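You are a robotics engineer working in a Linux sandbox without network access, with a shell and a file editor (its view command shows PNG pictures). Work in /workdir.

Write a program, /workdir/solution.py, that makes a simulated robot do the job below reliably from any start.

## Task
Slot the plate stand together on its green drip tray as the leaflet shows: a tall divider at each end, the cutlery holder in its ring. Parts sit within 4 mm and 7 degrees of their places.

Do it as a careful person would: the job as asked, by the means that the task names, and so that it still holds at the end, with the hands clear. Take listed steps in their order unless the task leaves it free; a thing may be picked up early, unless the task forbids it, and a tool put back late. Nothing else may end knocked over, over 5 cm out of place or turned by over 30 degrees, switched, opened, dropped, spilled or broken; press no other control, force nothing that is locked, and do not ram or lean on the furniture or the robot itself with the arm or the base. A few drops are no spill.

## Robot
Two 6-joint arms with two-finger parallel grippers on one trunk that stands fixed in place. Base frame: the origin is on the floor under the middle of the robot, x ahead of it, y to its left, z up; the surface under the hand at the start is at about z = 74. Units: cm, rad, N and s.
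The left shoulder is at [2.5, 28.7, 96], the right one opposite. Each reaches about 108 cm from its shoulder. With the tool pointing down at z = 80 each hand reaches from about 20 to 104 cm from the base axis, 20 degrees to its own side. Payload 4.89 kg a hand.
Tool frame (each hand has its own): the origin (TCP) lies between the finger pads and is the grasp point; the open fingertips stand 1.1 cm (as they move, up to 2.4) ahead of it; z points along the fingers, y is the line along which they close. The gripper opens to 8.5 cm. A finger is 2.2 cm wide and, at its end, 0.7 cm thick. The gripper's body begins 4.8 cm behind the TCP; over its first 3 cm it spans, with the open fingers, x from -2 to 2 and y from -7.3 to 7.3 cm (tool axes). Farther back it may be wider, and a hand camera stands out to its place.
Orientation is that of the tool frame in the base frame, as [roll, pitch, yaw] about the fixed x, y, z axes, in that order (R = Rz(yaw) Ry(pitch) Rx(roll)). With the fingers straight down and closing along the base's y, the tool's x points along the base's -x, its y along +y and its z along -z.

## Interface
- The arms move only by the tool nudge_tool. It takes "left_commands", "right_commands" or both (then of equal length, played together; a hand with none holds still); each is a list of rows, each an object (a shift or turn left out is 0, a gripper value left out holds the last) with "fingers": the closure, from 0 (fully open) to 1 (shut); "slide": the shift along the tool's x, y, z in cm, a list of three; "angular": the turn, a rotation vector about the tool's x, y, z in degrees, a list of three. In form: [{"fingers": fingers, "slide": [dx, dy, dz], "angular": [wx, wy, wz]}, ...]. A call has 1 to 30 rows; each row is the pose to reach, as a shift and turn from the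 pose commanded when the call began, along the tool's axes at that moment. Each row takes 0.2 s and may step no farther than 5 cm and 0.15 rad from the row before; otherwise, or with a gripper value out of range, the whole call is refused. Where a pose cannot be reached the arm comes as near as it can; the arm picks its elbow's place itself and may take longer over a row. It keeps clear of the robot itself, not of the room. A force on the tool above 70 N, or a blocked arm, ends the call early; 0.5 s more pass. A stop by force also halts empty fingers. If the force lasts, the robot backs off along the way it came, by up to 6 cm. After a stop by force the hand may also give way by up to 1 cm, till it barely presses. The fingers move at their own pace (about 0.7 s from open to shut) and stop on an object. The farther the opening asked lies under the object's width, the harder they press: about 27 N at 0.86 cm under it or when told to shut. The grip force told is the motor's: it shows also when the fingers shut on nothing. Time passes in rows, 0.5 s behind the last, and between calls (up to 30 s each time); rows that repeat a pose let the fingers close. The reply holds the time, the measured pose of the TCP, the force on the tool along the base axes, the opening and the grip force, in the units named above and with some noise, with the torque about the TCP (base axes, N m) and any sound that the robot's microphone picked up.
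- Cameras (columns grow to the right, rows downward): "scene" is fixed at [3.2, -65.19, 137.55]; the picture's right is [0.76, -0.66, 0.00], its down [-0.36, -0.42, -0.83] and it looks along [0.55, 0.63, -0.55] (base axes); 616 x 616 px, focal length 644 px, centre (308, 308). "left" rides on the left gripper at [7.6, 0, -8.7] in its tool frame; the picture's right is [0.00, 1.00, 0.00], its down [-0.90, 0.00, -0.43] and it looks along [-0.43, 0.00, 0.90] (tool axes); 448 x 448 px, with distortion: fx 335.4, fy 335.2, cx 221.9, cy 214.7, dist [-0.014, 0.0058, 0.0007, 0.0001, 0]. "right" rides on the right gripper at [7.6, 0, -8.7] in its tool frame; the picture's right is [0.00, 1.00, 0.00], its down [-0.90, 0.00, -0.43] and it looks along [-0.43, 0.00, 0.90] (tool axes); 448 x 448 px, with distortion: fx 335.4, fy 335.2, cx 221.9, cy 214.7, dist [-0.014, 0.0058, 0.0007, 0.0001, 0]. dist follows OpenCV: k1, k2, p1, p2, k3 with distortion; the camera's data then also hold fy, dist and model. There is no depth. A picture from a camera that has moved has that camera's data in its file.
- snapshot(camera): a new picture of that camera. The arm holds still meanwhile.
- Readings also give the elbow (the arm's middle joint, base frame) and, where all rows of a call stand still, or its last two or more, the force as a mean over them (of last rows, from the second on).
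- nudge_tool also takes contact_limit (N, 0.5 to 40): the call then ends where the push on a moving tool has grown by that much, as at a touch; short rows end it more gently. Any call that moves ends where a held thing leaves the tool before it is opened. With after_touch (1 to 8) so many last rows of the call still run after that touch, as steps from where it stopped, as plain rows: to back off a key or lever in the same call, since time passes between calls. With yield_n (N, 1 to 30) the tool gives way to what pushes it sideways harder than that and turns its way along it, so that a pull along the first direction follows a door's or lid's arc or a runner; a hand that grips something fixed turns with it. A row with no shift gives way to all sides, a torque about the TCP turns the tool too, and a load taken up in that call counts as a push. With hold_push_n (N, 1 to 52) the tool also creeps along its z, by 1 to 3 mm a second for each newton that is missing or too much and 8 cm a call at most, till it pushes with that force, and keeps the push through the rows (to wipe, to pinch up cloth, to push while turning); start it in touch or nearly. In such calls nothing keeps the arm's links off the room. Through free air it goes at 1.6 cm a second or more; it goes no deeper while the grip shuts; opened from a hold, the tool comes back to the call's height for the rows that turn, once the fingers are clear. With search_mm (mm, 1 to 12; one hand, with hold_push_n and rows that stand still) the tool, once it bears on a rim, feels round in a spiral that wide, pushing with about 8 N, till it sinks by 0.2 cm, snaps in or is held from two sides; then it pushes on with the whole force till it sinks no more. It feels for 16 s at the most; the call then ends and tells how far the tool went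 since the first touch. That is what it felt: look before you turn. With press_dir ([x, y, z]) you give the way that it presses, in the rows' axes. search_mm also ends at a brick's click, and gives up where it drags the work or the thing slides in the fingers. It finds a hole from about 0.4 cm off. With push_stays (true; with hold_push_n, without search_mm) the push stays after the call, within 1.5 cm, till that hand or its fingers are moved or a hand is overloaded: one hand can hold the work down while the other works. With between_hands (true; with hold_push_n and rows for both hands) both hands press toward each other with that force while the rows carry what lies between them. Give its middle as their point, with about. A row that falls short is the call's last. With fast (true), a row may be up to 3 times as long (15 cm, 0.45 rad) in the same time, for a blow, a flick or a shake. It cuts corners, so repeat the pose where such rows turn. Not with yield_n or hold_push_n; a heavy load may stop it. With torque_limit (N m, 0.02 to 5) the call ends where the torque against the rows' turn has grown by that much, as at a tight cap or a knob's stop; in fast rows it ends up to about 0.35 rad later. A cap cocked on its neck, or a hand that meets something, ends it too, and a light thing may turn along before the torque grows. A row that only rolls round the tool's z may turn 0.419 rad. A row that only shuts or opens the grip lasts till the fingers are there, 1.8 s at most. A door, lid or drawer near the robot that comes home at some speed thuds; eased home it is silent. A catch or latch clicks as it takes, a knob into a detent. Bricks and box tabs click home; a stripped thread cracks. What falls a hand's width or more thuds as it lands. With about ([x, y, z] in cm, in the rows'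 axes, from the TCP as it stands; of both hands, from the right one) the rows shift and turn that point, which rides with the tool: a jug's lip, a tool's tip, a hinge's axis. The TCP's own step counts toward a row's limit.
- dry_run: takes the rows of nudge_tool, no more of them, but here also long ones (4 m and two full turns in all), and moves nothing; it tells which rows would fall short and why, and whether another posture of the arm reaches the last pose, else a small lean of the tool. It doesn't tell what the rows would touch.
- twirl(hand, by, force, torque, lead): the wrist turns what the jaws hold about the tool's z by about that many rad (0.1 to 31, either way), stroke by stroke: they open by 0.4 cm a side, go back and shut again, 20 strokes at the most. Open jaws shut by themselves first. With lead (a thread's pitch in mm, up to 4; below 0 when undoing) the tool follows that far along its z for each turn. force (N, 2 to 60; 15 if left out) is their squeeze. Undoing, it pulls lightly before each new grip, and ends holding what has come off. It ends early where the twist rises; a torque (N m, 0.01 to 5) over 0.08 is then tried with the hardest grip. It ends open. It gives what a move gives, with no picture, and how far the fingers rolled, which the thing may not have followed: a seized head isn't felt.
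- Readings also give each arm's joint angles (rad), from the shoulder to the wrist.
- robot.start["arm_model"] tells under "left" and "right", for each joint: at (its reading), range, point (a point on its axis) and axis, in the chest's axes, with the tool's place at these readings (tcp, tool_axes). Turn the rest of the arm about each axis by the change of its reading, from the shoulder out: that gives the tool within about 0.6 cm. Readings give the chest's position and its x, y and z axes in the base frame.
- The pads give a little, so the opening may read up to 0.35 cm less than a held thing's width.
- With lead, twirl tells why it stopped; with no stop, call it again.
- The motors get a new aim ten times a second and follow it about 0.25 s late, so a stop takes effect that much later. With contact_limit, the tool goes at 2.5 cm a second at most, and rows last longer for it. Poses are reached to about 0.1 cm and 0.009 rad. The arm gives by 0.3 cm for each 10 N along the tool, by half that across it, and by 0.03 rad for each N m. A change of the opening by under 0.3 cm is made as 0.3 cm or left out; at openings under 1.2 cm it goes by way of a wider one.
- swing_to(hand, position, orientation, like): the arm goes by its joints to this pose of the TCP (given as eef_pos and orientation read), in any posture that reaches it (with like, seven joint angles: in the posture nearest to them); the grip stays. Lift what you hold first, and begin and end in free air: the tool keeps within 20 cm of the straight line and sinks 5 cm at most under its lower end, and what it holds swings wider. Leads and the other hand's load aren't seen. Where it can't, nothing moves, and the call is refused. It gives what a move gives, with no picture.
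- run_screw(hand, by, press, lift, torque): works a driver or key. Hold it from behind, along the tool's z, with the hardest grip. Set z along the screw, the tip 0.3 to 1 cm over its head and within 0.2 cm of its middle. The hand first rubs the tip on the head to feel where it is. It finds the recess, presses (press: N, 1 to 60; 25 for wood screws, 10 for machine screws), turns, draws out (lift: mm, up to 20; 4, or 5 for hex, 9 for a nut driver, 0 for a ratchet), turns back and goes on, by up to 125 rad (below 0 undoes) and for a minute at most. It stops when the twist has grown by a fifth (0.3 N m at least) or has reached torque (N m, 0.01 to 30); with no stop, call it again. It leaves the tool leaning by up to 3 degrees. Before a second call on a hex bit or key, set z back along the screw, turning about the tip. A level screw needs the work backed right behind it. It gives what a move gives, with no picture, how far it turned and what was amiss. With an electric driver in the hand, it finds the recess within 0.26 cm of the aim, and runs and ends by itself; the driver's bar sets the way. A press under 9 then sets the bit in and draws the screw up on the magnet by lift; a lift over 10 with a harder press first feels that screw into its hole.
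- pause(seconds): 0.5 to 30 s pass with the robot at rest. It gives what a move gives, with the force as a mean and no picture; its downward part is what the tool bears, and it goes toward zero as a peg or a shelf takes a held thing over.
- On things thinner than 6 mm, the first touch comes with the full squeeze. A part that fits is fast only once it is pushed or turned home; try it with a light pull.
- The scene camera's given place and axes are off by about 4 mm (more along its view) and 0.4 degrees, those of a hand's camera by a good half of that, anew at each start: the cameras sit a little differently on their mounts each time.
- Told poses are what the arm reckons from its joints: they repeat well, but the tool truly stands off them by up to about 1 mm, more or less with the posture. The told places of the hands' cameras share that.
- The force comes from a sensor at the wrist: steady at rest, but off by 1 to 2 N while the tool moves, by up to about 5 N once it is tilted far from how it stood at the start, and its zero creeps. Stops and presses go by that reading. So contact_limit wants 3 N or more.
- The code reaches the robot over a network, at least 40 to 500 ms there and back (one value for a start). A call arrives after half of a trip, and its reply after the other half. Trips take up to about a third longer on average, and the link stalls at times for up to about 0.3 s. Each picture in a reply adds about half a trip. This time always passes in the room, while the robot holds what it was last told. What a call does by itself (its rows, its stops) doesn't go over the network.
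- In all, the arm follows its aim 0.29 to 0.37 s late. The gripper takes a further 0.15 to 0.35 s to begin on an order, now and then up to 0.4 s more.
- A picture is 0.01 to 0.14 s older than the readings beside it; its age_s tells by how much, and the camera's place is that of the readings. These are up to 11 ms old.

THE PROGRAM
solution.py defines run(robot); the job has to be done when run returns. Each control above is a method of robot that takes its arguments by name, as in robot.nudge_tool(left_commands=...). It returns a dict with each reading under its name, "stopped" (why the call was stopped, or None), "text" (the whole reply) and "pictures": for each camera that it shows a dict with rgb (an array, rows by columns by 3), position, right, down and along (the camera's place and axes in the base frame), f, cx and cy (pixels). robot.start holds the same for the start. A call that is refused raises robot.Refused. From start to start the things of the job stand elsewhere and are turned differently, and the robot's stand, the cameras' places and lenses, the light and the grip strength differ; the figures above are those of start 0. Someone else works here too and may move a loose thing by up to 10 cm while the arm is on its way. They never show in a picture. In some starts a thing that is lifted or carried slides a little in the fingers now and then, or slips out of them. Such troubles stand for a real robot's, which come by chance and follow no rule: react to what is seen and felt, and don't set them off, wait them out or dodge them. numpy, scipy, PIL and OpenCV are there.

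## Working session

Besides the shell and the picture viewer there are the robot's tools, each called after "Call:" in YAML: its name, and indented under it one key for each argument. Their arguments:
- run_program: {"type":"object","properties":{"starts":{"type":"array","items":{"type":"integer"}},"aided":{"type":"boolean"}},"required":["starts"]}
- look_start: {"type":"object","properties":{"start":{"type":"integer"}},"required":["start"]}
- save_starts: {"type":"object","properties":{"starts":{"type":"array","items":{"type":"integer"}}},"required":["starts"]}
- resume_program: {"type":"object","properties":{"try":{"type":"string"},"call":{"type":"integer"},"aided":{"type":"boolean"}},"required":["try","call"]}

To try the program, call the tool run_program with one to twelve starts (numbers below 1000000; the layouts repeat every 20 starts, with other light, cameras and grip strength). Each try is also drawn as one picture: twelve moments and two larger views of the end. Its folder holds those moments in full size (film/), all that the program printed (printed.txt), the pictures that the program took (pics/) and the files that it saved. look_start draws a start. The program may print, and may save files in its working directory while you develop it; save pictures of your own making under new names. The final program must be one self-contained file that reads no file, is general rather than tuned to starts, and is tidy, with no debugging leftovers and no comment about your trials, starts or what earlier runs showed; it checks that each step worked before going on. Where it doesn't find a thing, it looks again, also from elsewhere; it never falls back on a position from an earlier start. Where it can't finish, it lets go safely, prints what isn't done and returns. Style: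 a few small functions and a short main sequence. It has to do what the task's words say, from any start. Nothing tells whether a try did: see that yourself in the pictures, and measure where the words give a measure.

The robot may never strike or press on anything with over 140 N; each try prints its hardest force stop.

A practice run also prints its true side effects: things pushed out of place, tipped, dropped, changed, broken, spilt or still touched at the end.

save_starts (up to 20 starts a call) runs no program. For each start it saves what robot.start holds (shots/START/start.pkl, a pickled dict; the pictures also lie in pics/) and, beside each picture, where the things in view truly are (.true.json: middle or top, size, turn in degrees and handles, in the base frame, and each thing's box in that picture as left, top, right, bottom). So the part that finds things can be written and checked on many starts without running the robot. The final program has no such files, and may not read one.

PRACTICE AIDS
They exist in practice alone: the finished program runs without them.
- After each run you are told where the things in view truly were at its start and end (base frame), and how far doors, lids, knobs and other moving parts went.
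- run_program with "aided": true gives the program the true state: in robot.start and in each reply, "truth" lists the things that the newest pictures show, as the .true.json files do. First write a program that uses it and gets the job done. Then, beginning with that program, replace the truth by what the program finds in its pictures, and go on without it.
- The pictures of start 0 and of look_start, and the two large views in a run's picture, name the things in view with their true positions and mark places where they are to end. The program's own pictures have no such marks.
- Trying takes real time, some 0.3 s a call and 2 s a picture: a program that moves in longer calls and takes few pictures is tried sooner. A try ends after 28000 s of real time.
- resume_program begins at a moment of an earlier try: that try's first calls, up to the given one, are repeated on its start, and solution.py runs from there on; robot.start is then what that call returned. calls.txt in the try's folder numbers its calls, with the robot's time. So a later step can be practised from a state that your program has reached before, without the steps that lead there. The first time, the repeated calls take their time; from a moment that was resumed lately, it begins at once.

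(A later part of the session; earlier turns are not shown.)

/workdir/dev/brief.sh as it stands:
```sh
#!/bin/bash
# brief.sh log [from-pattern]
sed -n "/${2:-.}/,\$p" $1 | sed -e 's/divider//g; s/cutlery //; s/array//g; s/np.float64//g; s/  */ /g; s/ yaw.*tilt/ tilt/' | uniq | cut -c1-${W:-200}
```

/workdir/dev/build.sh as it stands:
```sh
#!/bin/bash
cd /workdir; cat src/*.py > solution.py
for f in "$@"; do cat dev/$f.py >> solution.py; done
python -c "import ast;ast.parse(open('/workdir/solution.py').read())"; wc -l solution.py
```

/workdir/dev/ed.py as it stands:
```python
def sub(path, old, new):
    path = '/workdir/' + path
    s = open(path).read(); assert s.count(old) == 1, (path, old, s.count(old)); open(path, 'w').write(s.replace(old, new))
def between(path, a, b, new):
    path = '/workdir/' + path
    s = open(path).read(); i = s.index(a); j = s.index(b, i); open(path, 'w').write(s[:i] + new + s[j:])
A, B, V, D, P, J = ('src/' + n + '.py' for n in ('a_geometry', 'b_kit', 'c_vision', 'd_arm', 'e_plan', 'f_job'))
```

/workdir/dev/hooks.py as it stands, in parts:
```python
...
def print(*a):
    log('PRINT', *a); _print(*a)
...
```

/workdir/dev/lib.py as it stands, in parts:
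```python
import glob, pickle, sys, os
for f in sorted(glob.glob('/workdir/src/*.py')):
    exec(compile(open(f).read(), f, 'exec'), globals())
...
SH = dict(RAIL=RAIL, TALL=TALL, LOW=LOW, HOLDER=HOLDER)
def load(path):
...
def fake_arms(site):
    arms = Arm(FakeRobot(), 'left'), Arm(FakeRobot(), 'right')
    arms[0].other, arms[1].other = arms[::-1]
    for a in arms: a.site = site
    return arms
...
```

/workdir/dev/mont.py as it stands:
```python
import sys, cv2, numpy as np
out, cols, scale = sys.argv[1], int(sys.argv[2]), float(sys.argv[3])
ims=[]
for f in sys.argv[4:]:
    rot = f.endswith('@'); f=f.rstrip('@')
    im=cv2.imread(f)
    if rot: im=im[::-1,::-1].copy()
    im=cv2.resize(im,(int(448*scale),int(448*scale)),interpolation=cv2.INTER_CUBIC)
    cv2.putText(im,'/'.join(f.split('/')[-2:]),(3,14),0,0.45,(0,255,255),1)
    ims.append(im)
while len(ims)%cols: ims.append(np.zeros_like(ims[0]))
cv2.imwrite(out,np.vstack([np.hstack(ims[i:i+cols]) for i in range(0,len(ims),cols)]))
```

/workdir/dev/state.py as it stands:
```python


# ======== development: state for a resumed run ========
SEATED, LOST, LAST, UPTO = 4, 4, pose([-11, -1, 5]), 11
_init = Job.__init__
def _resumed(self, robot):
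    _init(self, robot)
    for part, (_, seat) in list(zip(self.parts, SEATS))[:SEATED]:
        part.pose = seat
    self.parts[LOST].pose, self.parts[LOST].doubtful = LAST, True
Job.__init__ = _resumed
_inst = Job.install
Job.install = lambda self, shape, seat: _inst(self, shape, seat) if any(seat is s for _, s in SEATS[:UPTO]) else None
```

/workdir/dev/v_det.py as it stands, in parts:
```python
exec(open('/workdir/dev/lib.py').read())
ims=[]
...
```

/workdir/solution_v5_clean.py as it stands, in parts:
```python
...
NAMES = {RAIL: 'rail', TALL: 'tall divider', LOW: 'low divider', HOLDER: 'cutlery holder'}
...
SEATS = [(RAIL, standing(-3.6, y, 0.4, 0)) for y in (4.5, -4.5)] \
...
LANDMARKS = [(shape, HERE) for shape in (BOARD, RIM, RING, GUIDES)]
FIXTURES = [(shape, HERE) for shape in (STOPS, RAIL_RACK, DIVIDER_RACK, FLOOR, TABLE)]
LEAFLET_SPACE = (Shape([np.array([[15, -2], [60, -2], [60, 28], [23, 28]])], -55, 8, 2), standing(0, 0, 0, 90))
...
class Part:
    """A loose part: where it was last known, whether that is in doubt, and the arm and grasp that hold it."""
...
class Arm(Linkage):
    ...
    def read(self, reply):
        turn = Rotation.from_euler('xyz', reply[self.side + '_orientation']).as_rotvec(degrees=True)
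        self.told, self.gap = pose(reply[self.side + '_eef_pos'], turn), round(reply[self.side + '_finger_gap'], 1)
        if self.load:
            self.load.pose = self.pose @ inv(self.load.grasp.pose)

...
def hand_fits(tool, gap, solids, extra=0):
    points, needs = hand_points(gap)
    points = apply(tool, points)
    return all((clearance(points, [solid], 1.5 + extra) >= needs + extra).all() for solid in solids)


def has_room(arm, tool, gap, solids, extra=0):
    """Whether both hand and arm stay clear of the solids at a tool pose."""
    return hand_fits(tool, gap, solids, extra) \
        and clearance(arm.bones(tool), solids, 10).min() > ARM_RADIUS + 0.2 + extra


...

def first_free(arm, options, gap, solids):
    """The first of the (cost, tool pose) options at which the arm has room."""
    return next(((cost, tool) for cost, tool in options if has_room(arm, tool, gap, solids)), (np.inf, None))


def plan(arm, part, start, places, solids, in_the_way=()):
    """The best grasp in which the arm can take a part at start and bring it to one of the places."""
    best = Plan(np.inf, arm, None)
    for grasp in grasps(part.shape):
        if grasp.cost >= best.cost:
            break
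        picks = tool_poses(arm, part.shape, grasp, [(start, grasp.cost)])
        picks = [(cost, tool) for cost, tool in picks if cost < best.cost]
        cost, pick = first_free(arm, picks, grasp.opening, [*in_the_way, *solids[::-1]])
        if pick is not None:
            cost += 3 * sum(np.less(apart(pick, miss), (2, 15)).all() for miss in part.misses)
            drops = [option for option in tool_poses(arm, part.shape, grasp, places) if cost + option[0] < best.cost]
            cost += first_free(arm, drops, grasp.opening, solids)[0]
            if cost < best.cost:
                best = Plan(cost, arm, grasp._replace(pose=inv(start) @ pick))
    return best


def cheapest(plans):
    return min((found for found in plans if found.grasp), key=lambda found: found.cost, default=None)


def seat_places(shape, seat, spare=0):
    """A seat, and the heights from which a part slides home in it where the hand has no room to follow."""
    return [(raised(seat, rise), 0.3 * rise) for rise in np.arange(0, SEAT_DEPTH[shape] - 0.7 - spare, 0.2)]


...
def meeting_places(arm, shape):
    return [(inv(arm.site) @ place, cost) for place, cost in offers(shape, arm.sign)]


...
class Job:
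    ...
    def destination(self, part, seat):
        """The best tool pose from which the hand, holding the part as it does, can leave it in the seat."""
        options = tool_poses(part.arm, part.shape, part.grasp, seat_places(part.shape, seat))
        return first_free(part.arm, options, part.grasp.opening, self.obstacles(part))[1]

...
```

Call:
run_program:
  starts: [20,21,23,24,25,26,33,34,36,37]
  aided: true

```text
start 20: the program ran to its end; ended at 1095 s after 507 calls; force stops 0; side effects: none; picture: runs/024_start20/film.png
truly, at the start (base frame, cm): slotted rail middle [50.3, -7.0, 77.4], turned -90.0 degrees; slotted rail middle [45.8, -7.0, 77.4], turned -90.0 degrees; low divider middle [61.8, 29.0, 78.9], turned -90.0 degrees; low divider middle [61.8, 26.0, 78.9], turned -90.0 degrees; low divider middle [61.8, 23.0, 78.9], turned -90.0 degrees; low divider middle [61.8, 20.0, 78.9], turned -90.0 degrees; low divider middle [61.8, 17.0, 78.9], turned -90.0 degrees; low divider middle [61.8, 14.0, 78.9], turned -90.0 degrees; tall divider middle [65.8, -29.5, 80.9], turned -90.0 degrees; tall divider middle [65.8, -34.0, 80.9], turned -90.0 degrees; cutlery holder middle [44.5, -34.9, 79.9], turned -4.0 degrees; drip tray middle [63.8, -7.0, 76.1], turned -90.0 degrees; plate stand board middle [59.8, -7.0, 75.9], turned -90.0 degrees
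truly, at the end (base frame, cm): slotted rail middle [68.3, -3.4, 77.8], turned 90.0 degrees; slotted rail middle [59.3, -3.4, 77.8], turned -90.0 degrees; low divider middle [63.8, 4.1, 80.1], turned -90.0 degrees; low divider middle [63.8, 1.2, 80.1], turned -90.0 degrees; low divider middle [63.8, -1.9, 80.1], turned -90.0 degrees; low divider middle [63.8, -4.9, 80.1], turned -90.0 degrees; low divider middle [63.8, -7.9, 80.1], turned -90.0 degrees; low divider middle [63.8, -10.9, 80.1], turned -90.0 degrees; tall divider middle [63.8, 7.1, 82.1], turned -90.0 degrees; tall divider middle [63.8, -13.9, 82.1], turned -90.0 degrees; cutlery holder middle [63.8, -20.4, 80.3], turned 87.0 degrees
the rail slipped out of the right hand; trying again
the tall divider slipped out of the right hand; trying again
the low divider slipped out of the left hand; trying again
the low divider slipped out of the left hand; trying again
the cutlery holder slipped out of the right hand; trying again
The plate stand is complete.

start 21: the program ran to its end; ended at 1042 s after 488 calls; force stops 0; side effects: none; picture: runs/024_start21/film.png
truly, at the start (base frame, cm): slotted rail middle [60.3, 3.0, 77.4], turned -90.0 degrees; slotted rail middle [55.8, 3.0, 77.4], turned -90.0 degrees; low divider middle [71.8, 39.0, 78.9], turned -90.0 degrees; low divider middle [71.8, 36.0, 78.9], turned -90.0 degrees; low divider middle [71.8, 33.0, 78.9], turned -90.0 degrees; low divider middle [71.8, 30.0, 78.9], turned -90.0 degrees; low divider middle [71.8, 27.0, 78.9], turned -90.0 degrees; low divider middle [71.8, 24.0, 78.9], turned -90.0 degrees; tall divider middle [75.8, -19.5, 80.9], turned -90.0 degrees; tall divider middle [75.8, -24.0, 80.9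], turned -90.0 degrees; cutlery holder middle [63.1, -19.7, 79.9], turned 84.0 degrees; plate stand board middle [69.8, 3.0, 75.9], turned -90.0 degrees; drip tray middle [73.8, 3.0, 76.1], turned -90.0 degrees
truly, at the end (base frame, cm): slotted rail middle [78.4, 6.7, 77.8], turned 90.0 degrees; slotted rail middle [69.4, 6.7, 77.8], turned -90.0 degrees; low divider middle [73.9, 14.2, 80.1], turned -90.0 degrees; low divider middle [73.9, 11.2, 80.1], turned -90.0 degrees; low divider middle [73.9, 8.2, 80.1], turned -90.0 degrees; low divider middle [74.0, 5.2, 80.1], turned -90.0 degrees; low divider middle [73.9, 2.2, 80.1], turned -90.0 degrees; low divider middle [74.0, -0.8, 80.1], turned -90.0 degrees; tall divider middle [73.9, 17.2, 82.1], turned -90.0 degrees; tall divider middle [74.0, -3.8, 82.1], turned -90.0 degrees; cutlery holder middle [74.0, -10.2, 80.3], turned 129.0 degrees
the rail slipped out of the left hand; trying again
the tall divider slipped out of the right hand; trying again
the low divider slipped out of the left hand; trying again
the low divider slipped out of the left hand; trying again
The plate stand is complete.

start 23: the program ran to its end; ended at 870 s after 458 calls; force stops 0; side effects: none; picture: runs/024_start23/film.png
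truly, at the start (base frame, cm): slotted rail middle [55.3, -7.0, 77.4], turned -90.0 degrees; slotted rail middle [50.8, -7.0, 77.4], turned -90.0 degrees; low divider middle [66.8, 29.0, 78.9], turned -90.0 degrees; low divider middle [66.8, 26.0, 78.9], turned -90.0 degrees; low divider middle [66.8, 23.0, 78.9], turned -90.0 degrees; low divider middle [66.8, 20.0, 78.9], turned -90.0 degrees; low divider middle [66.8, 17.0, 78.9], turned -90.0 degrees; low divider middle [66.8, 14.0, 78.9], turned -90.0 degrees; tall divider middle [70.8, -29.5, 80.9], turned -90.0 degrees; tall divider middle [70.8, -34.0, 80.9], turned -90.0 degrees; cutlery holder middle [50.2, -36.7, 79.9], turned 149.0 degrees; drip tray middle [68.8, -7.0, 76.1], turned -90.0 degrees; plate stand board middle [64.8, -7.0, 75.9], turned -90.0 degrees
truly, at the end (base frame, cm): slotted rail middle [73.2, -3.3, 77.8], turned -90.0 degrees; slotted rail middle [64.2, -3.3, 77.8], turned -90.0 degrees; low divider middle [68.7, 4.2, 80.1], turned -90.0 degrees; low divider middle [68.7, 1.2, 80.1], turned -90.0 degrees; low divider middle [68.7, -1.8, 80.1], turned -90.0 degrees; low divider middle [68.7, -4.8, 80.1], turned -90.0 degrees; low divider middle [68.7, -7.8, 80.1], turned -90.0 degrees; low divider middle [68.7, -10.8, 80.1], turned -90.0 degrees; tall divider middle [68.7, 7.2, 82.1], turned -90.0 degrees; tall divider middle [68.7, -13.8, 82.1], turned -90.0 degrees; cutlery holder middle [68.7, -20.2, 80.3], turned -108.0 degrees
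the rail slipped out of the right hand; trying again
the low divider slipped out of the left hand; trying again
the low divider slipped out of the left hand; trying again
the cutlery holder slipped out of the right hand; trying again
The plate stand is complete.

start 24: the program ran to its end; ended at 1194 s after 532 calls; force stops 0; side effects: pr fin2 was dropped, not set down; pr fin4 was dropped, not set down; pr fin1 was dropped, not set down; picture: runs/024_start24/film.png
truly, at the start (base frame, cm): slotted rail middle [50.3, -12.0, 77.4], turned -90.0 degrees; slotted rail middle [45.8, -12.0, 77.4], turned -90.0 degrees; low divider middle [61.8, 24.0, 78.9], turned -90.0 degrees; low divider middle [61.8, 21.0, 78.9], turned -90.0 degrees; low divider middle [61.8, 18.0, 78.9], turned -90.0 degrees; low divider middle [61.8, 15.0, 78.9], turned -90.0 degrees; low divider middle [61.8, 12.0, 78.9], turned -90.0 degrees; low divider middle [61.8, 9.0, 78.9], turned -90.0 degrees; tall divider middle [65.8, -34.5, 80.9], turned -90.0 degrees; tall divider middle [65.8, -39.0, 80.9], turned -90.0 degrees; cutlery holder middle [53.7, -46.7, 79.9], turned -126.0 degrees; plate stand board middle [59.8, -12.0, 75.9], turned -90.0 degrees; drip tray middle [63.8, -12.0, 76.1], turned -90.0 degrees
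truly, at the end (base frame, cm): slotted rail middle [68.3, -8.5, 77.8], turned -90.0 degrees; slotted rail middle [59.3, -8.5, 77.8], turned -90.0 degrees; low divider middle [63.7, -1.0, 80.1], turned -90.0 degrees; low divider middle [63.7, -4.0, 80.1], turned -90.0 degrees; low divider middle [63.7, -6.9, 80.1], turned -90.0 degrees; low divider middle [63.8, -10.0, 80.1], turned -90.0 degrees; low divider middle [63.8, -13.0, 80.1], turned -90.0 degrees; low divider middle [63.8, -16.0, 80.1], turned -90.0 degrees; tall divider middle [63.7, 2.1, 82.1], turned -90.0 degrees; tall divider middle [63.8, -19.0, 82.1], turned -90.0 degrees; cutlery holder middle [63.7, -25.4, 80.3], turned -45.0 degrees
the rail slipped out of the right hand; trying again
the rail slipped out of the right hand; trying again
the tall divider slipped out of the right hand; trying again
the low divider slipped out of the right hand; trying again
the low divider slipped out of the left hand; trying again
the low divider slipped out of the left hand; trying again
The plate stand is complete.

start 25: the program ran to its end; ended at 1085 s after 512 calls; force stops 0; side effects: none; picture: runs/024_start25/film.png
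truly, at the start (base frame, cm): slotted rail middle [55.3, -7.0, 77.4], turned -90.0 degrees; slotted rail middle [50.8, -7.0, 77.4], turned -90.0 degrees; low divider middle [66.8, 29.0, 78.9], turned -90.0 degrees; low divider middle [66.8, 26.0, 78.9], turned -90.0 degrees; low divider middle [66.8, 23.0, 78.9], turned -90.0 degrees; low divider middle [66.8, 20.0, 78.9], turned -90.0 degrees; low divider middle [66.8, 17.0, 78.9], turned -90.0 degrees; low divider middle [66.8, 14.0, 78.9], turned -90.0 degrees; tall divider middle [70.8, -29.5, 80.9], turned -90.0 degrees; tall divider middle [70.8, -34.0, 80.9], turned -90.0 degrees; cutlery holder middle [51.9, -38.0, 79.9], turned -170.0 degrees; drip tray middle [68.8, -7.0, 76.1], turned -90.0 degrees; plate stand board middle [64.8, -7.0, 75.9], turned -90.0 degrees
truly, at the end (base frame, cm): slotted rail middle [73.3, -3.2, 77.8], turned -90.0 degrees; slotted rail middle [64.3, -3.2, 77.8], turned -90.0 degrees; low divider middle [68.7, 4.3, 80.1], turned -90.0 degrees; low divider middle [68.8, 1.3, 80.1], turned -90.0 degrees; low divider middle [68.8, -1.7, 80.1], turned -90.0 degrees; low divider middle [68.7, -4.7, 80.1], turned -90.0 degrees; low divider middle [68.8, -7.7, 80.1], turned -90.0 degrees; low divider middle [68.8, -10.7, 80.1], turned -90.0 degrees; tall divider middle [68.7, 7.3, 82.1], turned -90.0 degrees; tall divider middle [68.8, -13.7, 82.1], turned -90.0 degrees; cutlery holder middle [68.7, -20.1, 80.3], turned 74.0 degrees
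the tall divider slipped out of the right hand; trying again
the tall divider slipped out of the right hand; trying again
the low divider slipped out of the left hand; trying again
the low divider slipped out of the left hand; trying again
the cutlery holder slipped out of the right hand; trying again
the cutlery holder could not be gripped; trying again
The plate stand is complete.

start 26: the program ran to its end; ended at 1356 s after 558 calls; force stops 0; side effects: none; picture: runs/024_start26/film.png
truly, at the start (base frame, cm): slotted rail middle [45.3, 3.0, 77.4], turned -90.0 degrees; slotted rail middle [40.8, 3.0, 77.4], turned -90.0 degrees; low divider middle [56.8, 39.0, 78.9], turned -90.0 degrees; low divider middle [56.8, 36.0, 78.9], turned -90.0 degrees; low divider middle [56.8, 33.0, 78.9], turned -90.0 degrees; low divider middle [56.8, 30.0, 78.9], turned -90.0 degrees; low divider middle [56.8, 27.0, 78.9], turned -90.0 degrees; low divider middle [56.8, 24.0, 78.9], turned -90.0 degrees; tall divider middle [60.8, -19.5, 80.9], turned -90.0 degrees; tall divider middle [60.8, -24.0, 80.9], turned -90.0 degrees; cutlery holder middle [42.1, -27.7, 79.9], turned 38.0 degrees; drip tray middle [58.8, 3.0, 76.1], turned -90.0 degrees; plate stand board middle [54.8, 3.0, 75.9], turned -90.0 degrees; plate stand leaflet middle [89.4, 21.6, 87.3], turned -78.0 degrees
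truly, at the end (base frame, cm): slotted rail middle [63.3, 6.8, 77.8], turned 90.0 degrees; slotted rail middle [54.3, 6.8, 77.8], turned -90.0 degrees; low divider middle [58.8, 14.3, 80.1], turned -90.0 degrees; low divider middle [58.8, 11.3, 80.1], turned -90.0 degrees; low divider middle [58.8, 8.3, 80.1], turned -90.0 degrees; low divider middle [58.7, 5.3, 80.1], turned -90.0 degrees; low divider middle [58.7, 2.3, 80.1], turned -90.0 degrees; low divider middle [58.7, -0.7, 80.1], turned -90.0 degrees; tall divider middle [58.8, 17.3, 82.1], turned -90.0 degrees; tall divider middle [58.7, -3.7, 82.1], turned -90.0 degrees; cutlery holder middle [58.6, -10.1, 80.3], turned 124.0 degrees
the rail slipped out of the left hand; trying again
the tall divider slipped out of the right hand; trying again
the low divider slipped out of the left hand; trying again
the low divider could not be gripped; trying again
the low divider could not be gripped; trying again
the low divider could not be gripped; trying again
the cutlery holder slipped out of the right hand; trying again
The plate stand is complete.

start 33: the program ran to its end; ended at 678 s after 321 calls; force stops 0; side effects: none; picture: runs/024_start33/film.png
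truly, at the start (base frame, cm): slotted rail middle [60.3, 3.0, 77.4], turned -90.0 degrees; slotted rail middle [55.8, 3.0, 77.4], turned -90.0 degrees; low divider middle [71.8, 39.0, 78.9], turned -90.0 degrees; low divider middle [71.8, 36.0, 78.9], turned -90.0 degrees; low divider middle [71.8, 33.0, 78.9], turned -90.0 degrees; low divider middle [71.8, 30.0, 78.9], turned -90.0 degrees; low divider middle [71.8, 27.0, 78.9], turned -90.0 degrees; low divider middle [71.8, 24.0, 78.9], turned -90.0 degrees; tall divider middle [75.8, -19.5, 80.9], turned -90.0 degrees; tall divider middle [75.8, -24.0, 80.9], turned -90.0 degrees; cutlery holder middle [57.5, -24.3, 79.9], turned 91.0 degrees; plate stand board middle [69.8, 3.0, 75.9], turned -90.0 degrees; drip tray middle [73.8, 3.0, 76.1], turned -90.0 degrees
truly, at the end (base frame, cm): slotted rail middle [75.2, 5.0, 78.4], turned -95.0 degrees; slotted rail middle [66.2, 5.9, 78.8], turned 85.0 degrees; low divider middle [71.7, 39.0, 78.9], turned -90.0 degrees; low divider middle [71.7, 36.0, 78.9], turned -90.0 degrees; low divider middle [71.7, 33.0, 78.9], turned -90.0 degrees; low divider middle [71.7, 30.0, 78.9], turned -90.0 degrees; low divider middle [71.7, 27.0, 78.9], turned -90.0 degrees; low divider middle [71.7, 24.0, 78.9], turned -90.0 degrees; tall divider middle [75.7, -19.5, 80.9], turned -90.0 degrees; tall divider middle [75.7, -24.0, 80.9], turned -90.0 degrees; cutlery holder middle [57.4, -24.3, 79.9], turned 91.0 degrees
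the rail slipped out of the left hand; trying again
the rail did not enter its seat; trying again
the rail did not enter its seat; trying again
the rail did not enter its seat; trying again
the rail is not where it was; trying again
the right camera could not make out the tray; trying again
the rail did not enter its seat; trying again
FAILED a rail could not be seated
Giving up: a rail could not be seated
Not in place: rail, tall divider, tall divider, low divider, low divider, low divider, low divider, low divider, low divider, cutlery holder

start 34: the program ran to its end; ended at 663 s after 248 calls; force stops 0; side effects: none; picture: runs/024_start34/film.png
truly, at the start (base frame, cm): slotted rail middle [50.3, -7.0, 77.4], turned -90.0 degrees; slotted rail middle [45.8, -7.0, 77.4], turned -90.0 degrees; low divider middle [61.8, 29.0, 78.9], turned -90.0 degrees; low divider middle [61.8, 26.0, 78.9], turned -90.0 degrees; low divider middle [61.8, 23.0, 78.9], turned -90.0 degrees; low divider middle [61.8, 20.0, 78.9], turned -90.0 degrees; low divider middle [61.8, 17.0, 78.9], turned -90.0 degrees; low divider middle [61.8, 14.0, 78.9], turned -90.0 degrees; tall divider middle [65.8, -29.5, 80.9], turned -90.0 degrees; tall divider middle [65.8, -34.0, 80.9], turned -90.0 degrees; cutlery holder middle [48.0, -31.6, 79.9], turned -19.0 degrees; drip tray middle [63.8, -7.0, 76.1], turned -90.0 degrees; plate stand board middle [59.8, -7.0, 75.9], turned -90.0 degrees
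truly, at the end (base frame, cm): slotted rail middle [67.0, -3.7, 78.3], turned -95.0 degrees; slotted rail middle [59.1, -3.4, 79.2], turned -89.0 degrees; low divider middle [61.7, 29.0, 78.9], turned -90.0 degrees; low divider middle [61.7, 26.0, 78.9], turned -90.0 degrees; low divider middle [61.7, 23.0, 78.9], turned -90.0 degrees; low divider middle [61.7, 20.0, 78.9], turned -90.0 degrees; low divider middle [61.7, 17.0, 78.9], turned -90.0 degrees; low divider middle [61.7, 14.0, 78.9], turned -90.0 degrees; tall divider middle [65.7, -29.5, 80.9], turned -90.0 degrees; tall divider middle [65.7, -34.0, 80.9], turned -90.0 degrees; cutlery holder middle [47.9, -31.6, 79.9], turned -19.0 degrees
the rail slipped out of the right hand; trying again
the rail did not enter its seat; trying again
the rail did not enter its seat; trying again
the rail did not enter its seat; trying again
the rail did not enter its seat; trying again
the rail did not enter its seat; trying again
the rail did not enter its seat; trying again
the rail did not enter its seat; trying again
the rail did not enter its seat; trying again
FAILED a rail could not be seated
Giving up: a rail could not be seated
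Not in place: rail, tall divider, tall divider, low divider, low divider, low divider, low divider, low divider, low divider, cutlery holder

start 36: the program ran to its end; ended at 935 s after 474 calls; force stops 0; side effects: none; picture: runs/024_start36/film.png
truly, at the start (base frame, cm): slotted rail middle [60.3, -12.0, 77.4], turned -90.0 degrees; slotted rail middle [55.8, -12.0, 77.4], turned -90.0 degrees; low divider middle [71.8, 24.0, 78.9], turned -90.0 degrees; low divider middle [71.8, 21.0, 78.9], turned -90.0 degrees; low divider middle [71.8, 18.0, 78.9], turned -90.0 degrees; low divider middle [71.8, 15.0, 78.9], turned -90.0 degrees; low divider middle [71.8, 12.0, 78.9], turned -90.0 degrees; low divider middle [71.8, 9.0, 78.9], turned -90.0 degrees; tall divider middle [75.8, -34.5, 80.9], turned -90.0 degrees; tall divider middle [75.8, -39.0, 80.9], turned -90.0 degrees; cutlery holder middle [54.4, -39.5, 79.9], turned -5.0 degrees; plate stand board middle [69.8, -12.0, 75.9], turned -90.0 degrees; drip tray middle [73.8, -12.0, 76.1], turned -90.0 degrees; plate stand leaflet middle [102.8, 18.9, 87.3], turned -84.0 degrees
truly, at the end (base frame, cm): slotted rail middle [78.4, -8.4, 77.8], turned -90.0 degrees; slotted rail middle [69.3, -8.4, 77.8], turned -90.0 degrees; low divider middle [73.8, -0.9, 80.1], turned -90.0 degrees; low divider middle [73.8, -3.9, 80.1], turned -90.0 degrees; low divider middle [73.9, -6.9, 80.1], turned -90.0 degrees; low divider middle [73.9, -9.9, 80.1], turned -90.0 degrees; low divider middle [73.9, -12.9, 80.1], turned -90.0 degrees; low divider middle [73.8, -15.9, 80.1], turned -90.0 degrees; tall divider middle [73.8, 2.2, 82.1], turned -90.0 degrees; tall divider middle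 [73.8, -18.9, 82.1], turned -90.0 degrees; cutlery holder middle [73.8, -25.3, 80.3], turned 82.0 degrees
the rail slipped out of the right hand; trying again
the rail slipped out of the right hand; trying again
the tall divider slipped out of the right hand; trying again
the cutlery holder slipped out of the right hand; trying again
The plate stand is complete.

start 37: the program ran to its end; ended at 1178 s after 550 calls; force stops 0; side effects: none; picture: runs/024_start37/film.png
truly, at the start (base frame, cm): slotted rail middle [55.3, -17.0, 77.4], turned -90.0 degrees; slotted rail middle [50.8, -17.0, 77.4], turned -90.0 degrees; low divider middle [66.8, 19.0, 78.9], turned -90.0 degrees; low divider middle [66.8, 16.0, 78.9], turned -90.0 degrees; low divider middle [66.8, 13.0, 78.9], turned -90.0 degrees; low divider middle [66.8, 10.0, 78.9], turned -90.0 degrees; low divider middle [66.8, 7.0, 78.9], turned -90.0 degrees; low divider middle [66.8, 4.0, 78.9], turned -90.0 degrees; tall divider middle [70.8, -39.5, 80.9], turned -90.0 degrees; tall divider middle [70.8, -44.0, 80.9], turned -90.0 degrees; cutlery holder middle [57.7, -39.9, 79.9], turned -127.0 degrees; plate stand board middle [64.8, -17.0, 75.9], turned -90.0 degrees; drip tray middle [68.8, -17.0, 76.1], turned -90.0 degrees; plate stand leaflet middle [101.6, 4.0, 87.3], turned -91.0 degrees
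truly, at the end (base frame, cm): slotted rail middle [73.3, -13.4, 77.8], turned -90.0 degrees; slotted rail middle [64.3, -13.5, 77.8], turned -90.0 degrees; low divider middle [68.7, -5.9, 80.1], turned -90.0 degrees; low divider middle [68.8, -8.9, 80.1], turned -90.0 degrees; low divider middle [68.8, -12.0, 80.1], turned -90.0 degrees; low divider middle [68.8, -14.9, 80.1], turned -90.0 degrees; low divider middle [68.8, -17.9, 80.1], turned -90.0 degrees; low divider middle [68.8, -20.9, 80.1], turned -90.0 degrees; tall divider middle [68.8, -3.0, 82.1], turned -90.0 degrees; tall divider middle [68.8, -23.9, 82.1], turned -90.0 degrees; cutlery holder middle [68.7, -30.2, 80.3], turned 132.0 degrees
the rail slipped out of the right hand; trying again
the tall divider slipped out of the right hand; trying again
the low divider slipped out of the right hand; trying again
the low divider slipped out of the left hand; trying again
the low divider slipped out of the left hand; trying again
the cutlery holder is not where it was; trying again
the cutlery holder slipped out of the right hand; trying again
The plate stand is complete.
```

```bash
cd /workdir; W=150 dev/brief.sh runs/024_start34/log.txt "=====" | grep -v "plan rail\|drop plan" | head -42; echo; W=150 dev/brief.sh runs/024_start33/log.txt "=====" | grep -v "plan rail\|drop plan" | head -48
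```

```text
[32 66s] ===== rail [-3.6 4.5 0.4]
[33 73s] take rail right w 1.0 tip [0. 0.8 0. ] z [-0. 0. -1.] posture [25. -0. -0. 65.] cost 0.05
[35 77s] best rail n=1 views=1 ev=49 share=0.69 moved [ 0.13 -0.05 -0. ] 0.1deg ERR [-0.14 -0.26 -0.17] tilt 0 
[44 96s] align right 1 False [63.72 -7.15 75.02] [ 0.01 0.02 -90.1 ]
[44 96s] best rail n=30 views=2 ev=88 share=0.77 moved [-0.15 -0.04 0.12] 0.5deg ERR [-0.09 -0.13 -0.09] tilt 0 
[48 106s] withdraw right part at [-3.62 4.48 0.5 ] gap 1.0
[56 121s] best rail n=2 views=3 ev=243 share=0.65 moved [-0.04 0.12 0.04] 1.5deg ERR [-0.07 -0.08 -0.14] tilt 0 
[56 121s] ===== rail [-3.6 -4.5 0.4]
[59 131s] take rail right w 1.0 tip [0. 0.8 0. ] z [ 0. -0. -1.] posture [27. 0. 0. 63.] cost 0.05
[62 136s] best rail n=1 views=1 ev=48 share=0.67 moved [ 0.01 0.01 -0. ] 0.0deg ERR [-0.13 -0.1 -0.16] tilt 0 
[68 150s] DROP rail [-3.63 -4.41 6.55] [90. -0. -0.]
[70 153s] SLIP at [-3.63 -4.43 6.56] [91. -0. -0.] since lift 9.3
[70 153s] PRINT the rail slipped out of the right hand; trying again
[85 182s] best rail n=13 views=6 ev=597 share=0.65 moved [ 1.29 -4.55 1.1 ] 82.3deg ERR [-0.07 -0.2 -0.08] tilt 81 
[85 182s] detect rail 6 views [-2.31 -9.05 1.5 ] [172. 1. -0.] ERR [-0.07 -0.2 -0.08] tilt 81 4.2s
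[87 192s] take rail right w 4.5 tip [-0. 1.96 1.14] z [-0. 0.08 -1. ] posture [26. -4. -2. 64.] cost 4.65
[90 202s] best rail n=1 views=1 ev=76 share=0.62 moved [-0. -0.03 -0.01] 0.0deg ERR [-0.1 -0.2 -0.09] tilt 81 
[100 229s] align right 1 False [63.66 -7.11 75.02] [ 0.01 0.02 -90.1 ]
[100 229s] align left 1 False [63.93 -6.98 75.17] [ 0.01 0.01 -89.96]
[100 229s] best rail n=30 views=2 ev=90 share=0.59 moved [0.36 0.09 0.3 ] 5.7deg ERR [-0.07 -0.07 -0.15] tilt 53 
[102 236s] take rail left w 1.0 tip [ 3. 0.8 -0. ] z [ 0.72 0.28 -0.63] posture [-14. -35. -40. 37.] cost 2.08
[107 250s] withdraw right part at [-5.29 -5.55 25.68] gap 4.4
[116 271s] align left 1 False [63.93 -6.98 75.17] [ 0.01 0.01 -89.96]
[116 271s] align right 1 False [63.66 -7.11 75.02] [ 0.01 0.02 -90.1 ]
[116 271s] best rail n=30 views=2 ev=79 share=0.66 moved [-0.17 0.13 -0.06] 0.4deg ERR [-0.12 -0.21 -0.19] tilt 0 
[121 283s] note {'stopped': 'touch'}
[122 300s] FEEL {'the left tool went since the first touch': '[-0.27, 0.44, -0.36]'}
[123 302s] PRINT the rail did not enter its seat; trying again
[128 310s] align left 1 False [63.93 -6.98 75.17] [ 0.01 0.01 -89.96]
[128 310s] align right 1 False [63.66 -7.11 75.02] [ 0.01 0.02 -90.1 ]
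[128 310s] best rail n=30 views=2 ev=77 share=0.65 moved [-0.1 0.05 -0.02] 2.0deg ERR [-0.05 -0.13 -0.1 ] tilt 2 
[134 323s] note {'stopped': 'touch'}
[135 340s] FEEL {'the left tool went since the first touch': '[0.15, 0.36, -0.36]'}
[136 342s] PRINT the rail did not enter its seat; trying again
[142 351s] align left 1 False [63.93 -6.98 75.17] [ 0.01 0.01 -89.96]
[142 351s] align right 1 False [63.66 -7.11 75.02] [ 0.01 0.02 -90.1 ]
[142 351s] best rail n=30 views=2 ev=65 share=0.60 moved [-0.06 0.02 -0.09] 2.8deg ERR [-0.05 -0.16 -0.13] tilt 3 
[147 363s] note {'stopped': 'touch'}
[148 380s] FEEL {'the left tool went since the first touch': '[-0.35, -0.46, -0.19]'}
[149 382s] short left [0.42 0.62] posture [-19. -6. -20. -70.] span [52.12]
[149 382s] PRINT the rail did not enter its seat; trying again
[154 389s] align left 1 False [63.93 -6.98 75.17] [ 0.01 0.01 -89.96]

[33 59s] ===== rail [-3.6 4.5 0.4]
[34 66s] take rail left w 1.0 tip [-0. 0.8 -0. ] z [-0. 0. -1.] posture [-24. -0. 0. -66.] cost 0.05
[37 71s] best rail n=1 views=1 ev=67 share=0.80 moved [-0.04 -0.02 0. ] 0.1deg ERR [-0.03 -0.16 -0.15] tilt 0 
[47 89s] best rail n=30 views=2 ev=83 share=0.75 moved [-0.02 0.16 -0.01] 0.5deg ERR [ 0.05 -0.17 -0.2 ] tilt 0 
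[53 101s] withdraw left part at [-3.62 4.49 0.44] gap 1.0
[62 115s] best rail n=2 views=3 ev=332 share=0.78 moved [0.06 0.11 0. ] 1.3deg ERR [ 0.17 -0.19 -0.16] tilt 0 
[62 115s] ===== rail [-3.6 -4.5 0.4]
[64 122s] take rail left w 1.0 tip [ 0. 0.8 -0. ] z [-0. -0. -1.] posture [-26. 0. -0. -64.] cost 0.05
[67 127s] best rail n=1 views=1 ev=63 share=0.77 moved [ 0.11 0.11 -0. ] 0.1deg ERR [ 0.11 -0.31 -0.13] tilt 0 
[74 141s] DROP rail [-3.58 -4.52 6.47] [90. -0. -0.]
[76 144s] SLIP at [-3.59 -4.55 6.48] [90. -0. -0.] since lift 8.7
[76 144s] PRINT the rail slipped out of the left hand; trying again
[92 171s] best rail n=13 views=6 ev=757 share=0.74 moved [ 1.08 -4.56 1.02] 80.3deg ERR [ 0.08 -0.2 -0.08] tilt 81 
[92 171s] detect rail 6 views [-2.52 -9.06 1.42] [170. 1. -0.] ERR [ 0.08 -0.2 -0.08] tilt 81 4.8s
[94 181s] take rail right w 4.5 tip [3. 1.96 1.14] z [-0. 0.04 -1. ] posture [28. -2. -1. 63.] cost 5.10
[97 190s] best rail n=1 views=1 ev=111 share=0.73 moved [-0.01 -0.08 -0.02] 0.2deg ERR [-0.01 -0.2 -0.1 ] tilt 81 
[109 217s] align right 1 False [73.8 2.78 75.03] [ 0.01 -0. -90.09]
[109 217s] align left 1 False [73.76 2.93 75.12] [ -0.02 -0.02 -90. ]
[109 217s] best rail n=30 views=2 ev=67 share=0.53 moved [0.53 0.21 0.41] 9.3deg ERR [-0.08 -0.14 -0.25] tilt 61 REJECTED
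[115 224s] align right 1 False [73.8 2.78 75.03] [ 0.01 -0. -90.09]
[115 224s] align left 3 False [73.76 2.93 75.12] [ -0.02 -0.02 -90. ]
[115 224s] best rail n=30 views=4 ev=110 share=0.46 moved [0.15 0.21 0.09] 3.3deg ERR [-0.06 0.17 -0.38] tilt 60 
[116 230s] take rail left w 1.0 tip [0. 0.8 0. ] z [ 0.71 -0.27 -0.65] posture [-10. 12. -48. -0.] cost 0.74
[119 240s] withdraw right part at [ 4.42 -15.62 25.39] gap 4.4
[125 254s] align left 1 False [73.76 2.93 75.12] [ -0.02 -0.02 -90. ]
[125 254s] align right 0 False [73.8 2.78 75.03] [ 0.01 -0. -90.09]
[125 254s] best rail n=30 views=1 ev=25 share=0.82 moved [-0.13 0.03 -0.28] 2.7deg ERR [ 0.1 -0.11 -0.38] tilt 1 
[130 261s] note {'stopped': 'touch'}
[131 278s] FEEL {'the left tool went since the first touch': '[0.01, -0.39, -0.34]'}
[132 280s] short left [0.49 0.5 ] posture [-23. 5. 12. -66.] span [65.39]
[132 280s] PRINT the rail did not enter its seat; trying again
[138 287s] align left 1 False [73.76 2.93 75.12] [ -0.02 -0.02 -90. ]
[138 287s] align right 1 False [73.8 2.78 75.03] [ 0.01 -0. -90.09]
[138 287s] best rail n=30 views=2 ev=60 share=0.71 moved [-0.1 0.05 0.16] 0.9deg ERR [ 0.11 -0.11 -0.33] tilt 1 
[142 296s] note {'stopped': 'touch'}
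[143 314s] FEEL {'the left tool went since the first touch': '[0.15, -0.27, -0.1]'}
[144 315s] short left [0.45 0.41] posture [-23. 5. 11. -67.] span [65.18]
[144 315s] PRINT the rail did not enter its seat; trying again
[150 322s] align left 1 False [73.76 2.93 75.12] [ -0.02 -0.02 -90. ]
[150 322s] align right 1 False [73.8 2.78 75.03] [ 0.01 -0. -90.09]
[150 322s] best rail n=30 views=2 ev=60 share=0.70 moved [-0.04 -0. 0.08] 2.8deg ERR [ 0.06 -0.06 -0.24] tilt 3 
[155 333s] note {'stopped': 'touch'}
[156 346s] FEEL {'stopped': 'stopped in row 1 (left hand): it sank and bears again, or is held from two sides; the commanded pose is now the measured 
[156 346s] withdraw left part at [-2.99 -4.42 1.15] gap 1.0
[164 359s] align left 3 False [73.76 2.93 75.12] [ -0.02 -0.02 -90. ]
[164 359s] best rail n=2 views=3 ev=282 share=0.69 moved [0.7 0.16 0.96] 179.0deg ERR [ 0.12 -0.18 -0.11] tilt 3 
[166 364s] take rail left w 1.0 tip [0. 0.8 0. ] z [ 0.02 -0.03 -1. ] posture [-19. 1. -1. -72.] cost 0.05
[169 368s] best rail n=1 views=1 ev=55 share=0.74 moved [-0.57 0.02 0. ] 0.0deg ERR [ 0.15 0.4 -0.1 ] tilt 3 
```

```bash
cd /workdir; ls runs/024_start34/pics/*.png | sed -n 24,42p | xargs -n1 basename | tr '\n' ' '; python dev/mont.py dev/out.png 4 0.85 $(ls runs/024_start34/pics/*.png | sed -n '24p;29,35p')
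```

```text
096_right.png 098_right.png 100_right.png 103_right.png 105_right.png 108_right.png 115_right.png 124_right.png 127_left.png 142_left.png 145_right.png 156_left.png 159_right.png 172_left.png 175_right.png 187_left.png 189_right.png 199_left.png 202_right.png 
```

View /workdir/dev/out.png

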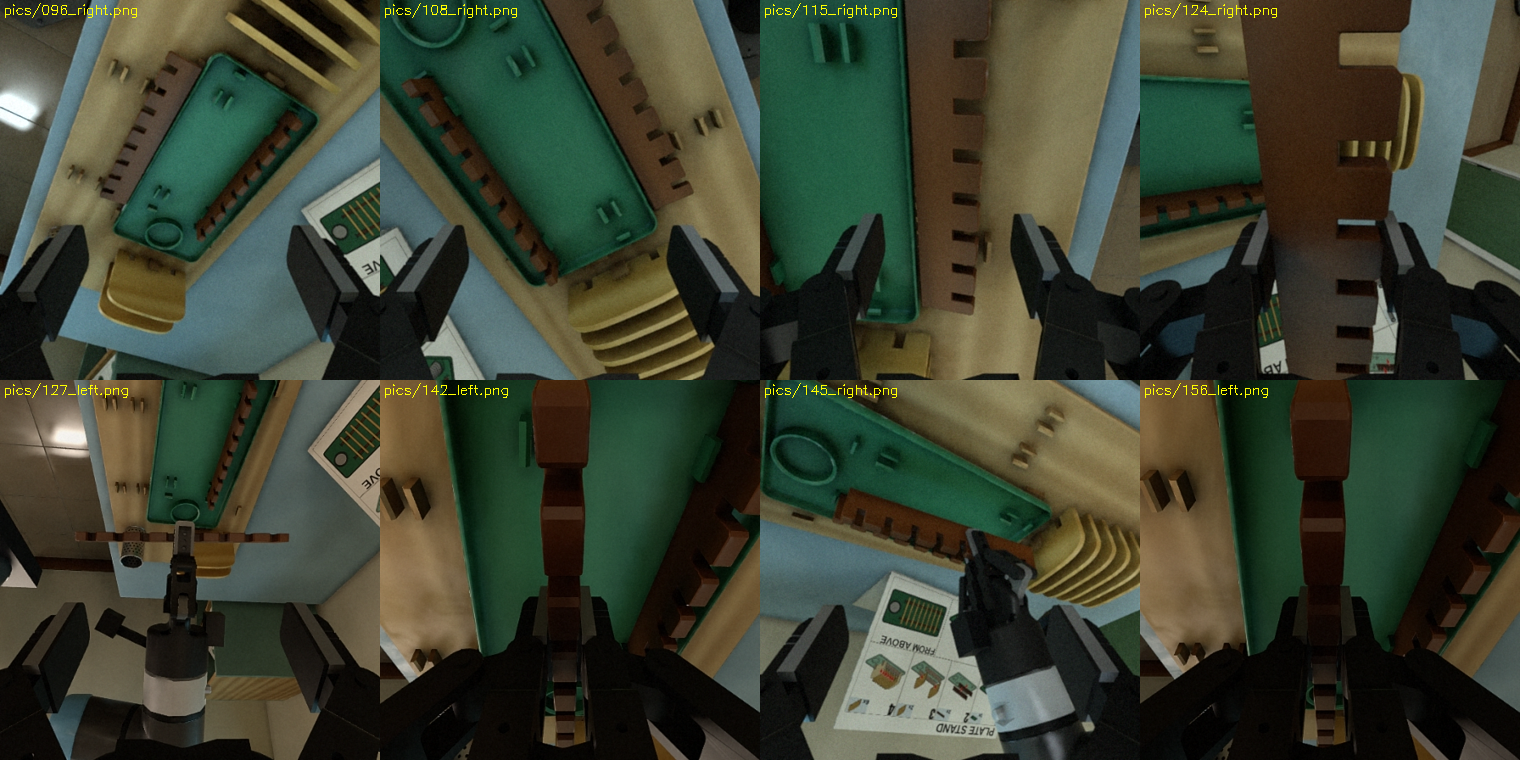

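```bash
cd /workdir; cat > /tmp/e.py <<'EOF'
exec(open('/workdir/dev/ed.py').read())
between(P, "def first_free(", "def plan(", '''def first_free(arm, options, grasp, solids):
    """The first of the (cost, tool pose) options at which the fingers can open and close on nothing but the part."""
    free = ((cost, tool) for cost, tool in options
            if has_room(arm, tool, grasp.opening, solids) and hand_fits(tool, round(grasp.width, 1), solids))
    return next(free, (np.inf, None))


''')
sub(P, "first_free(arm, picks, grasp.opening, [", "first_free(arm, picks, grasp, [")
sub(P, "first_free(arm, drops, grasp.opening, solids)", "first_free(arm, drops, grasp, solids)")
sub(J, "first_free(part.arm, options, part.grasp.opening, self", "first_free(part.arm, options, part.grasp, self")
EOF
python /tmp/e.py; cat > /tmp/t.py <<'EOF'
import sys
exec(open('/workdir/dev/lib.py').read().replace('/workdir/src/', '/workdir/%s/' % sys.argv[1]))
import time
for f in sorted(glob.glob('/workdir/runs/024_*/detect_*.pkl') + glob.glob('/workdir/runs/02[23]_*/detect_0[1-9]*.pkl')):
    d = pickle.load(open(f, 'rb'))
    shape, result = SH[d['shape']], d['result']
    if result is None or int(f[-8:-4]) < 40: continue
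    others = [(SH[s], p) for s, p in d['others']]
    solids = others + LANDMARKS + FIXTURES + [LEAFLET_SPACE]
    free = [seat for s, seat in SEATS if s is shape and not any(o is shape and np.allclose(p, seat) for o, p in others)]
    arms = fake_arms(d['views'][0]['site']); part = Part(shape, result)
    t = time.process_time()
    best = cheapest(plan(a, part, result, seat_places(shape, free[0], spare=0.45), solids) for a in arms); how = 'direct'
    if not best: best = cheapest(plan(a, part, result, meeting_places(a, shape), solids) for a in arms); how = 'pass'
    print(f[-27:-4].replace('start', '').replace('detect_', ''), NAMES[shape][:4], result[:3, 3].round(0), how, best and (best.arm.side, round(float(best.grasp.width), 1), round(float(best.cost), 2)))
EOF
(python /tmp/t.py src_v5 > /tmp/r_old.txt 2>&1 &  python /tmp/t.py src > /tmp/r_new.txt 2>&1; wait); wc -l /tmp/r_new.txt; diff /tmp/r_old.txt /tmp/r_new.txt | grep '^[<>]'; grep None /tmp/r_new.txt
```

```text
51 /tmp/r_new.txt
< 024_21/0059 rail [-2. -4.  2.] pass ('left', 4.4, 6.61)
> 024_21/0059 rail [-2. -4.  2.] pass ('left', 4.4, 7.21)
< 024_24/0132 rail [-2. -9.  1.] direct ('right', 1.0, 0.88)
> 024_24/0132 rail [-2. -9.  1.] direct ('right', 1.0, 1.53)
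< 024_26/0059 rail [-2. -6.  1.] pass ('left', 4.4, 7.81)
> 024_26/0059 rail [-2. -6.  1.] pass ('left', 4.5, 7.87)
< 024_33/0092 rail [-3. -9.  1.] pass ('right', 4.5, 7.36)
> 024_33/0092 rail [-3. -9.  1.] pass None
< 024_34/0085 rail [-2. -9.  2.] pass ('right', 4.5, 6.82)
> 024_34/0085 rail [-2. -9.  2.] pass None
< 024_36/0124 rail [-2. -9.  0.] direct ('right', 1.0, 1.73)
> 024_36/0124 rail [-2. -9.  0.] direct ('right', 1.0, 2.08)
024_33/0092 rail [-3. -9.  1.] pass None
024_34/0085 rail [-2. -9.  2.] pass None
```

```bash
cd /workdir; sed -i 's/^SEATED, LOST, LAST, UPTO = .*/SEATED, LOST, LAST, UPTO = 1, 1, pose([-3.6, -4.5, 5]), 2/' dev/state.py; dev/build.sh hooks state
```

```text
1354 solution.py
```

Call:
resume_program:
  try: "024_start34"
  call: 70
  aided: true

```text
start 34: the program ran to its end; ended at 473 s after 134 calls; force stops 0; side effects: none; picture: runs/025_start34/film.png
truly, at the start (base frame, cm): slotted rail middle [50.3, -7.0, 77.4], turned -90.0 degrees; slotted rail middle [45.8, -7.0, 77.4], turned -90.0 degrees; low divider middle [61.8, 29.0, 78.9], turned -90.0 degrees; low divider middle [61.8, 26.0, 78.9], turned -90.0 degrees; low divider middle [61.8, 23.0, 78.9], turned -90.0 degrees; low divider middle [61.8, 20.0, 78.9], turned -90.0 degrees; low divider middle [61.8, 17.0, 78.9], turned -90.0 degrees; low divider middle [61.8, 14.0, 78.9], turned -90.0 degrees; tall divider middle [65.8, -29.5, 80.9], turned -90.0 degrees; tall divider middle [65.8, -34.0, 80.9], turned -90.0 degrees; cutlery holder middle [48.0, -31.6, 79.9], turned -19.0 degrees; drip tray middle [63.8, -7.0, 76.1], turned -90.0 degrees; plate stand board middle [59.8, -7.0, 75.9], turned -90.0 degrees
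truly, at the end (base frame, cm): slotted rail middle [68.3, -3.4, 77.8], turned -90.0 degrees; slotted rail middle [59.3, -3.4, 77.8], turned -90.0 degrees; low divider middle [61.8, 29.0, 78.9], turned -90.0 degrees; low divider middle [61.8, 26.0, 78.9], turned -90.0 degrees; low divider middle [61.8, 23.0, 78.9], turned -90.0 degrees; low divider middle [61.8, 20.0, 78.9], turned -90.0 degrees; low divider middle [61.8, 17.0, 78.9], turned -90.0 degrees; low divider middle [61.8, 14.0, 78.9], turned -90.0 degrees; tall divider middle [65.8, -29.5, 80.9], turned -90.0 degrees; tall divider middle [65.8, -34.0, 80.9], turned -90.0 degrees; cutlery holder middle [48.0, -31.6, 79.9], turned -19.0 degrees
the rail had to be drawn into the open; trying again
the rail is not where it was; trying again
Not in place: tall divider, tall divider, low divider, low divider, low divider, low divider, low divider, low divider, cutlery holder
```

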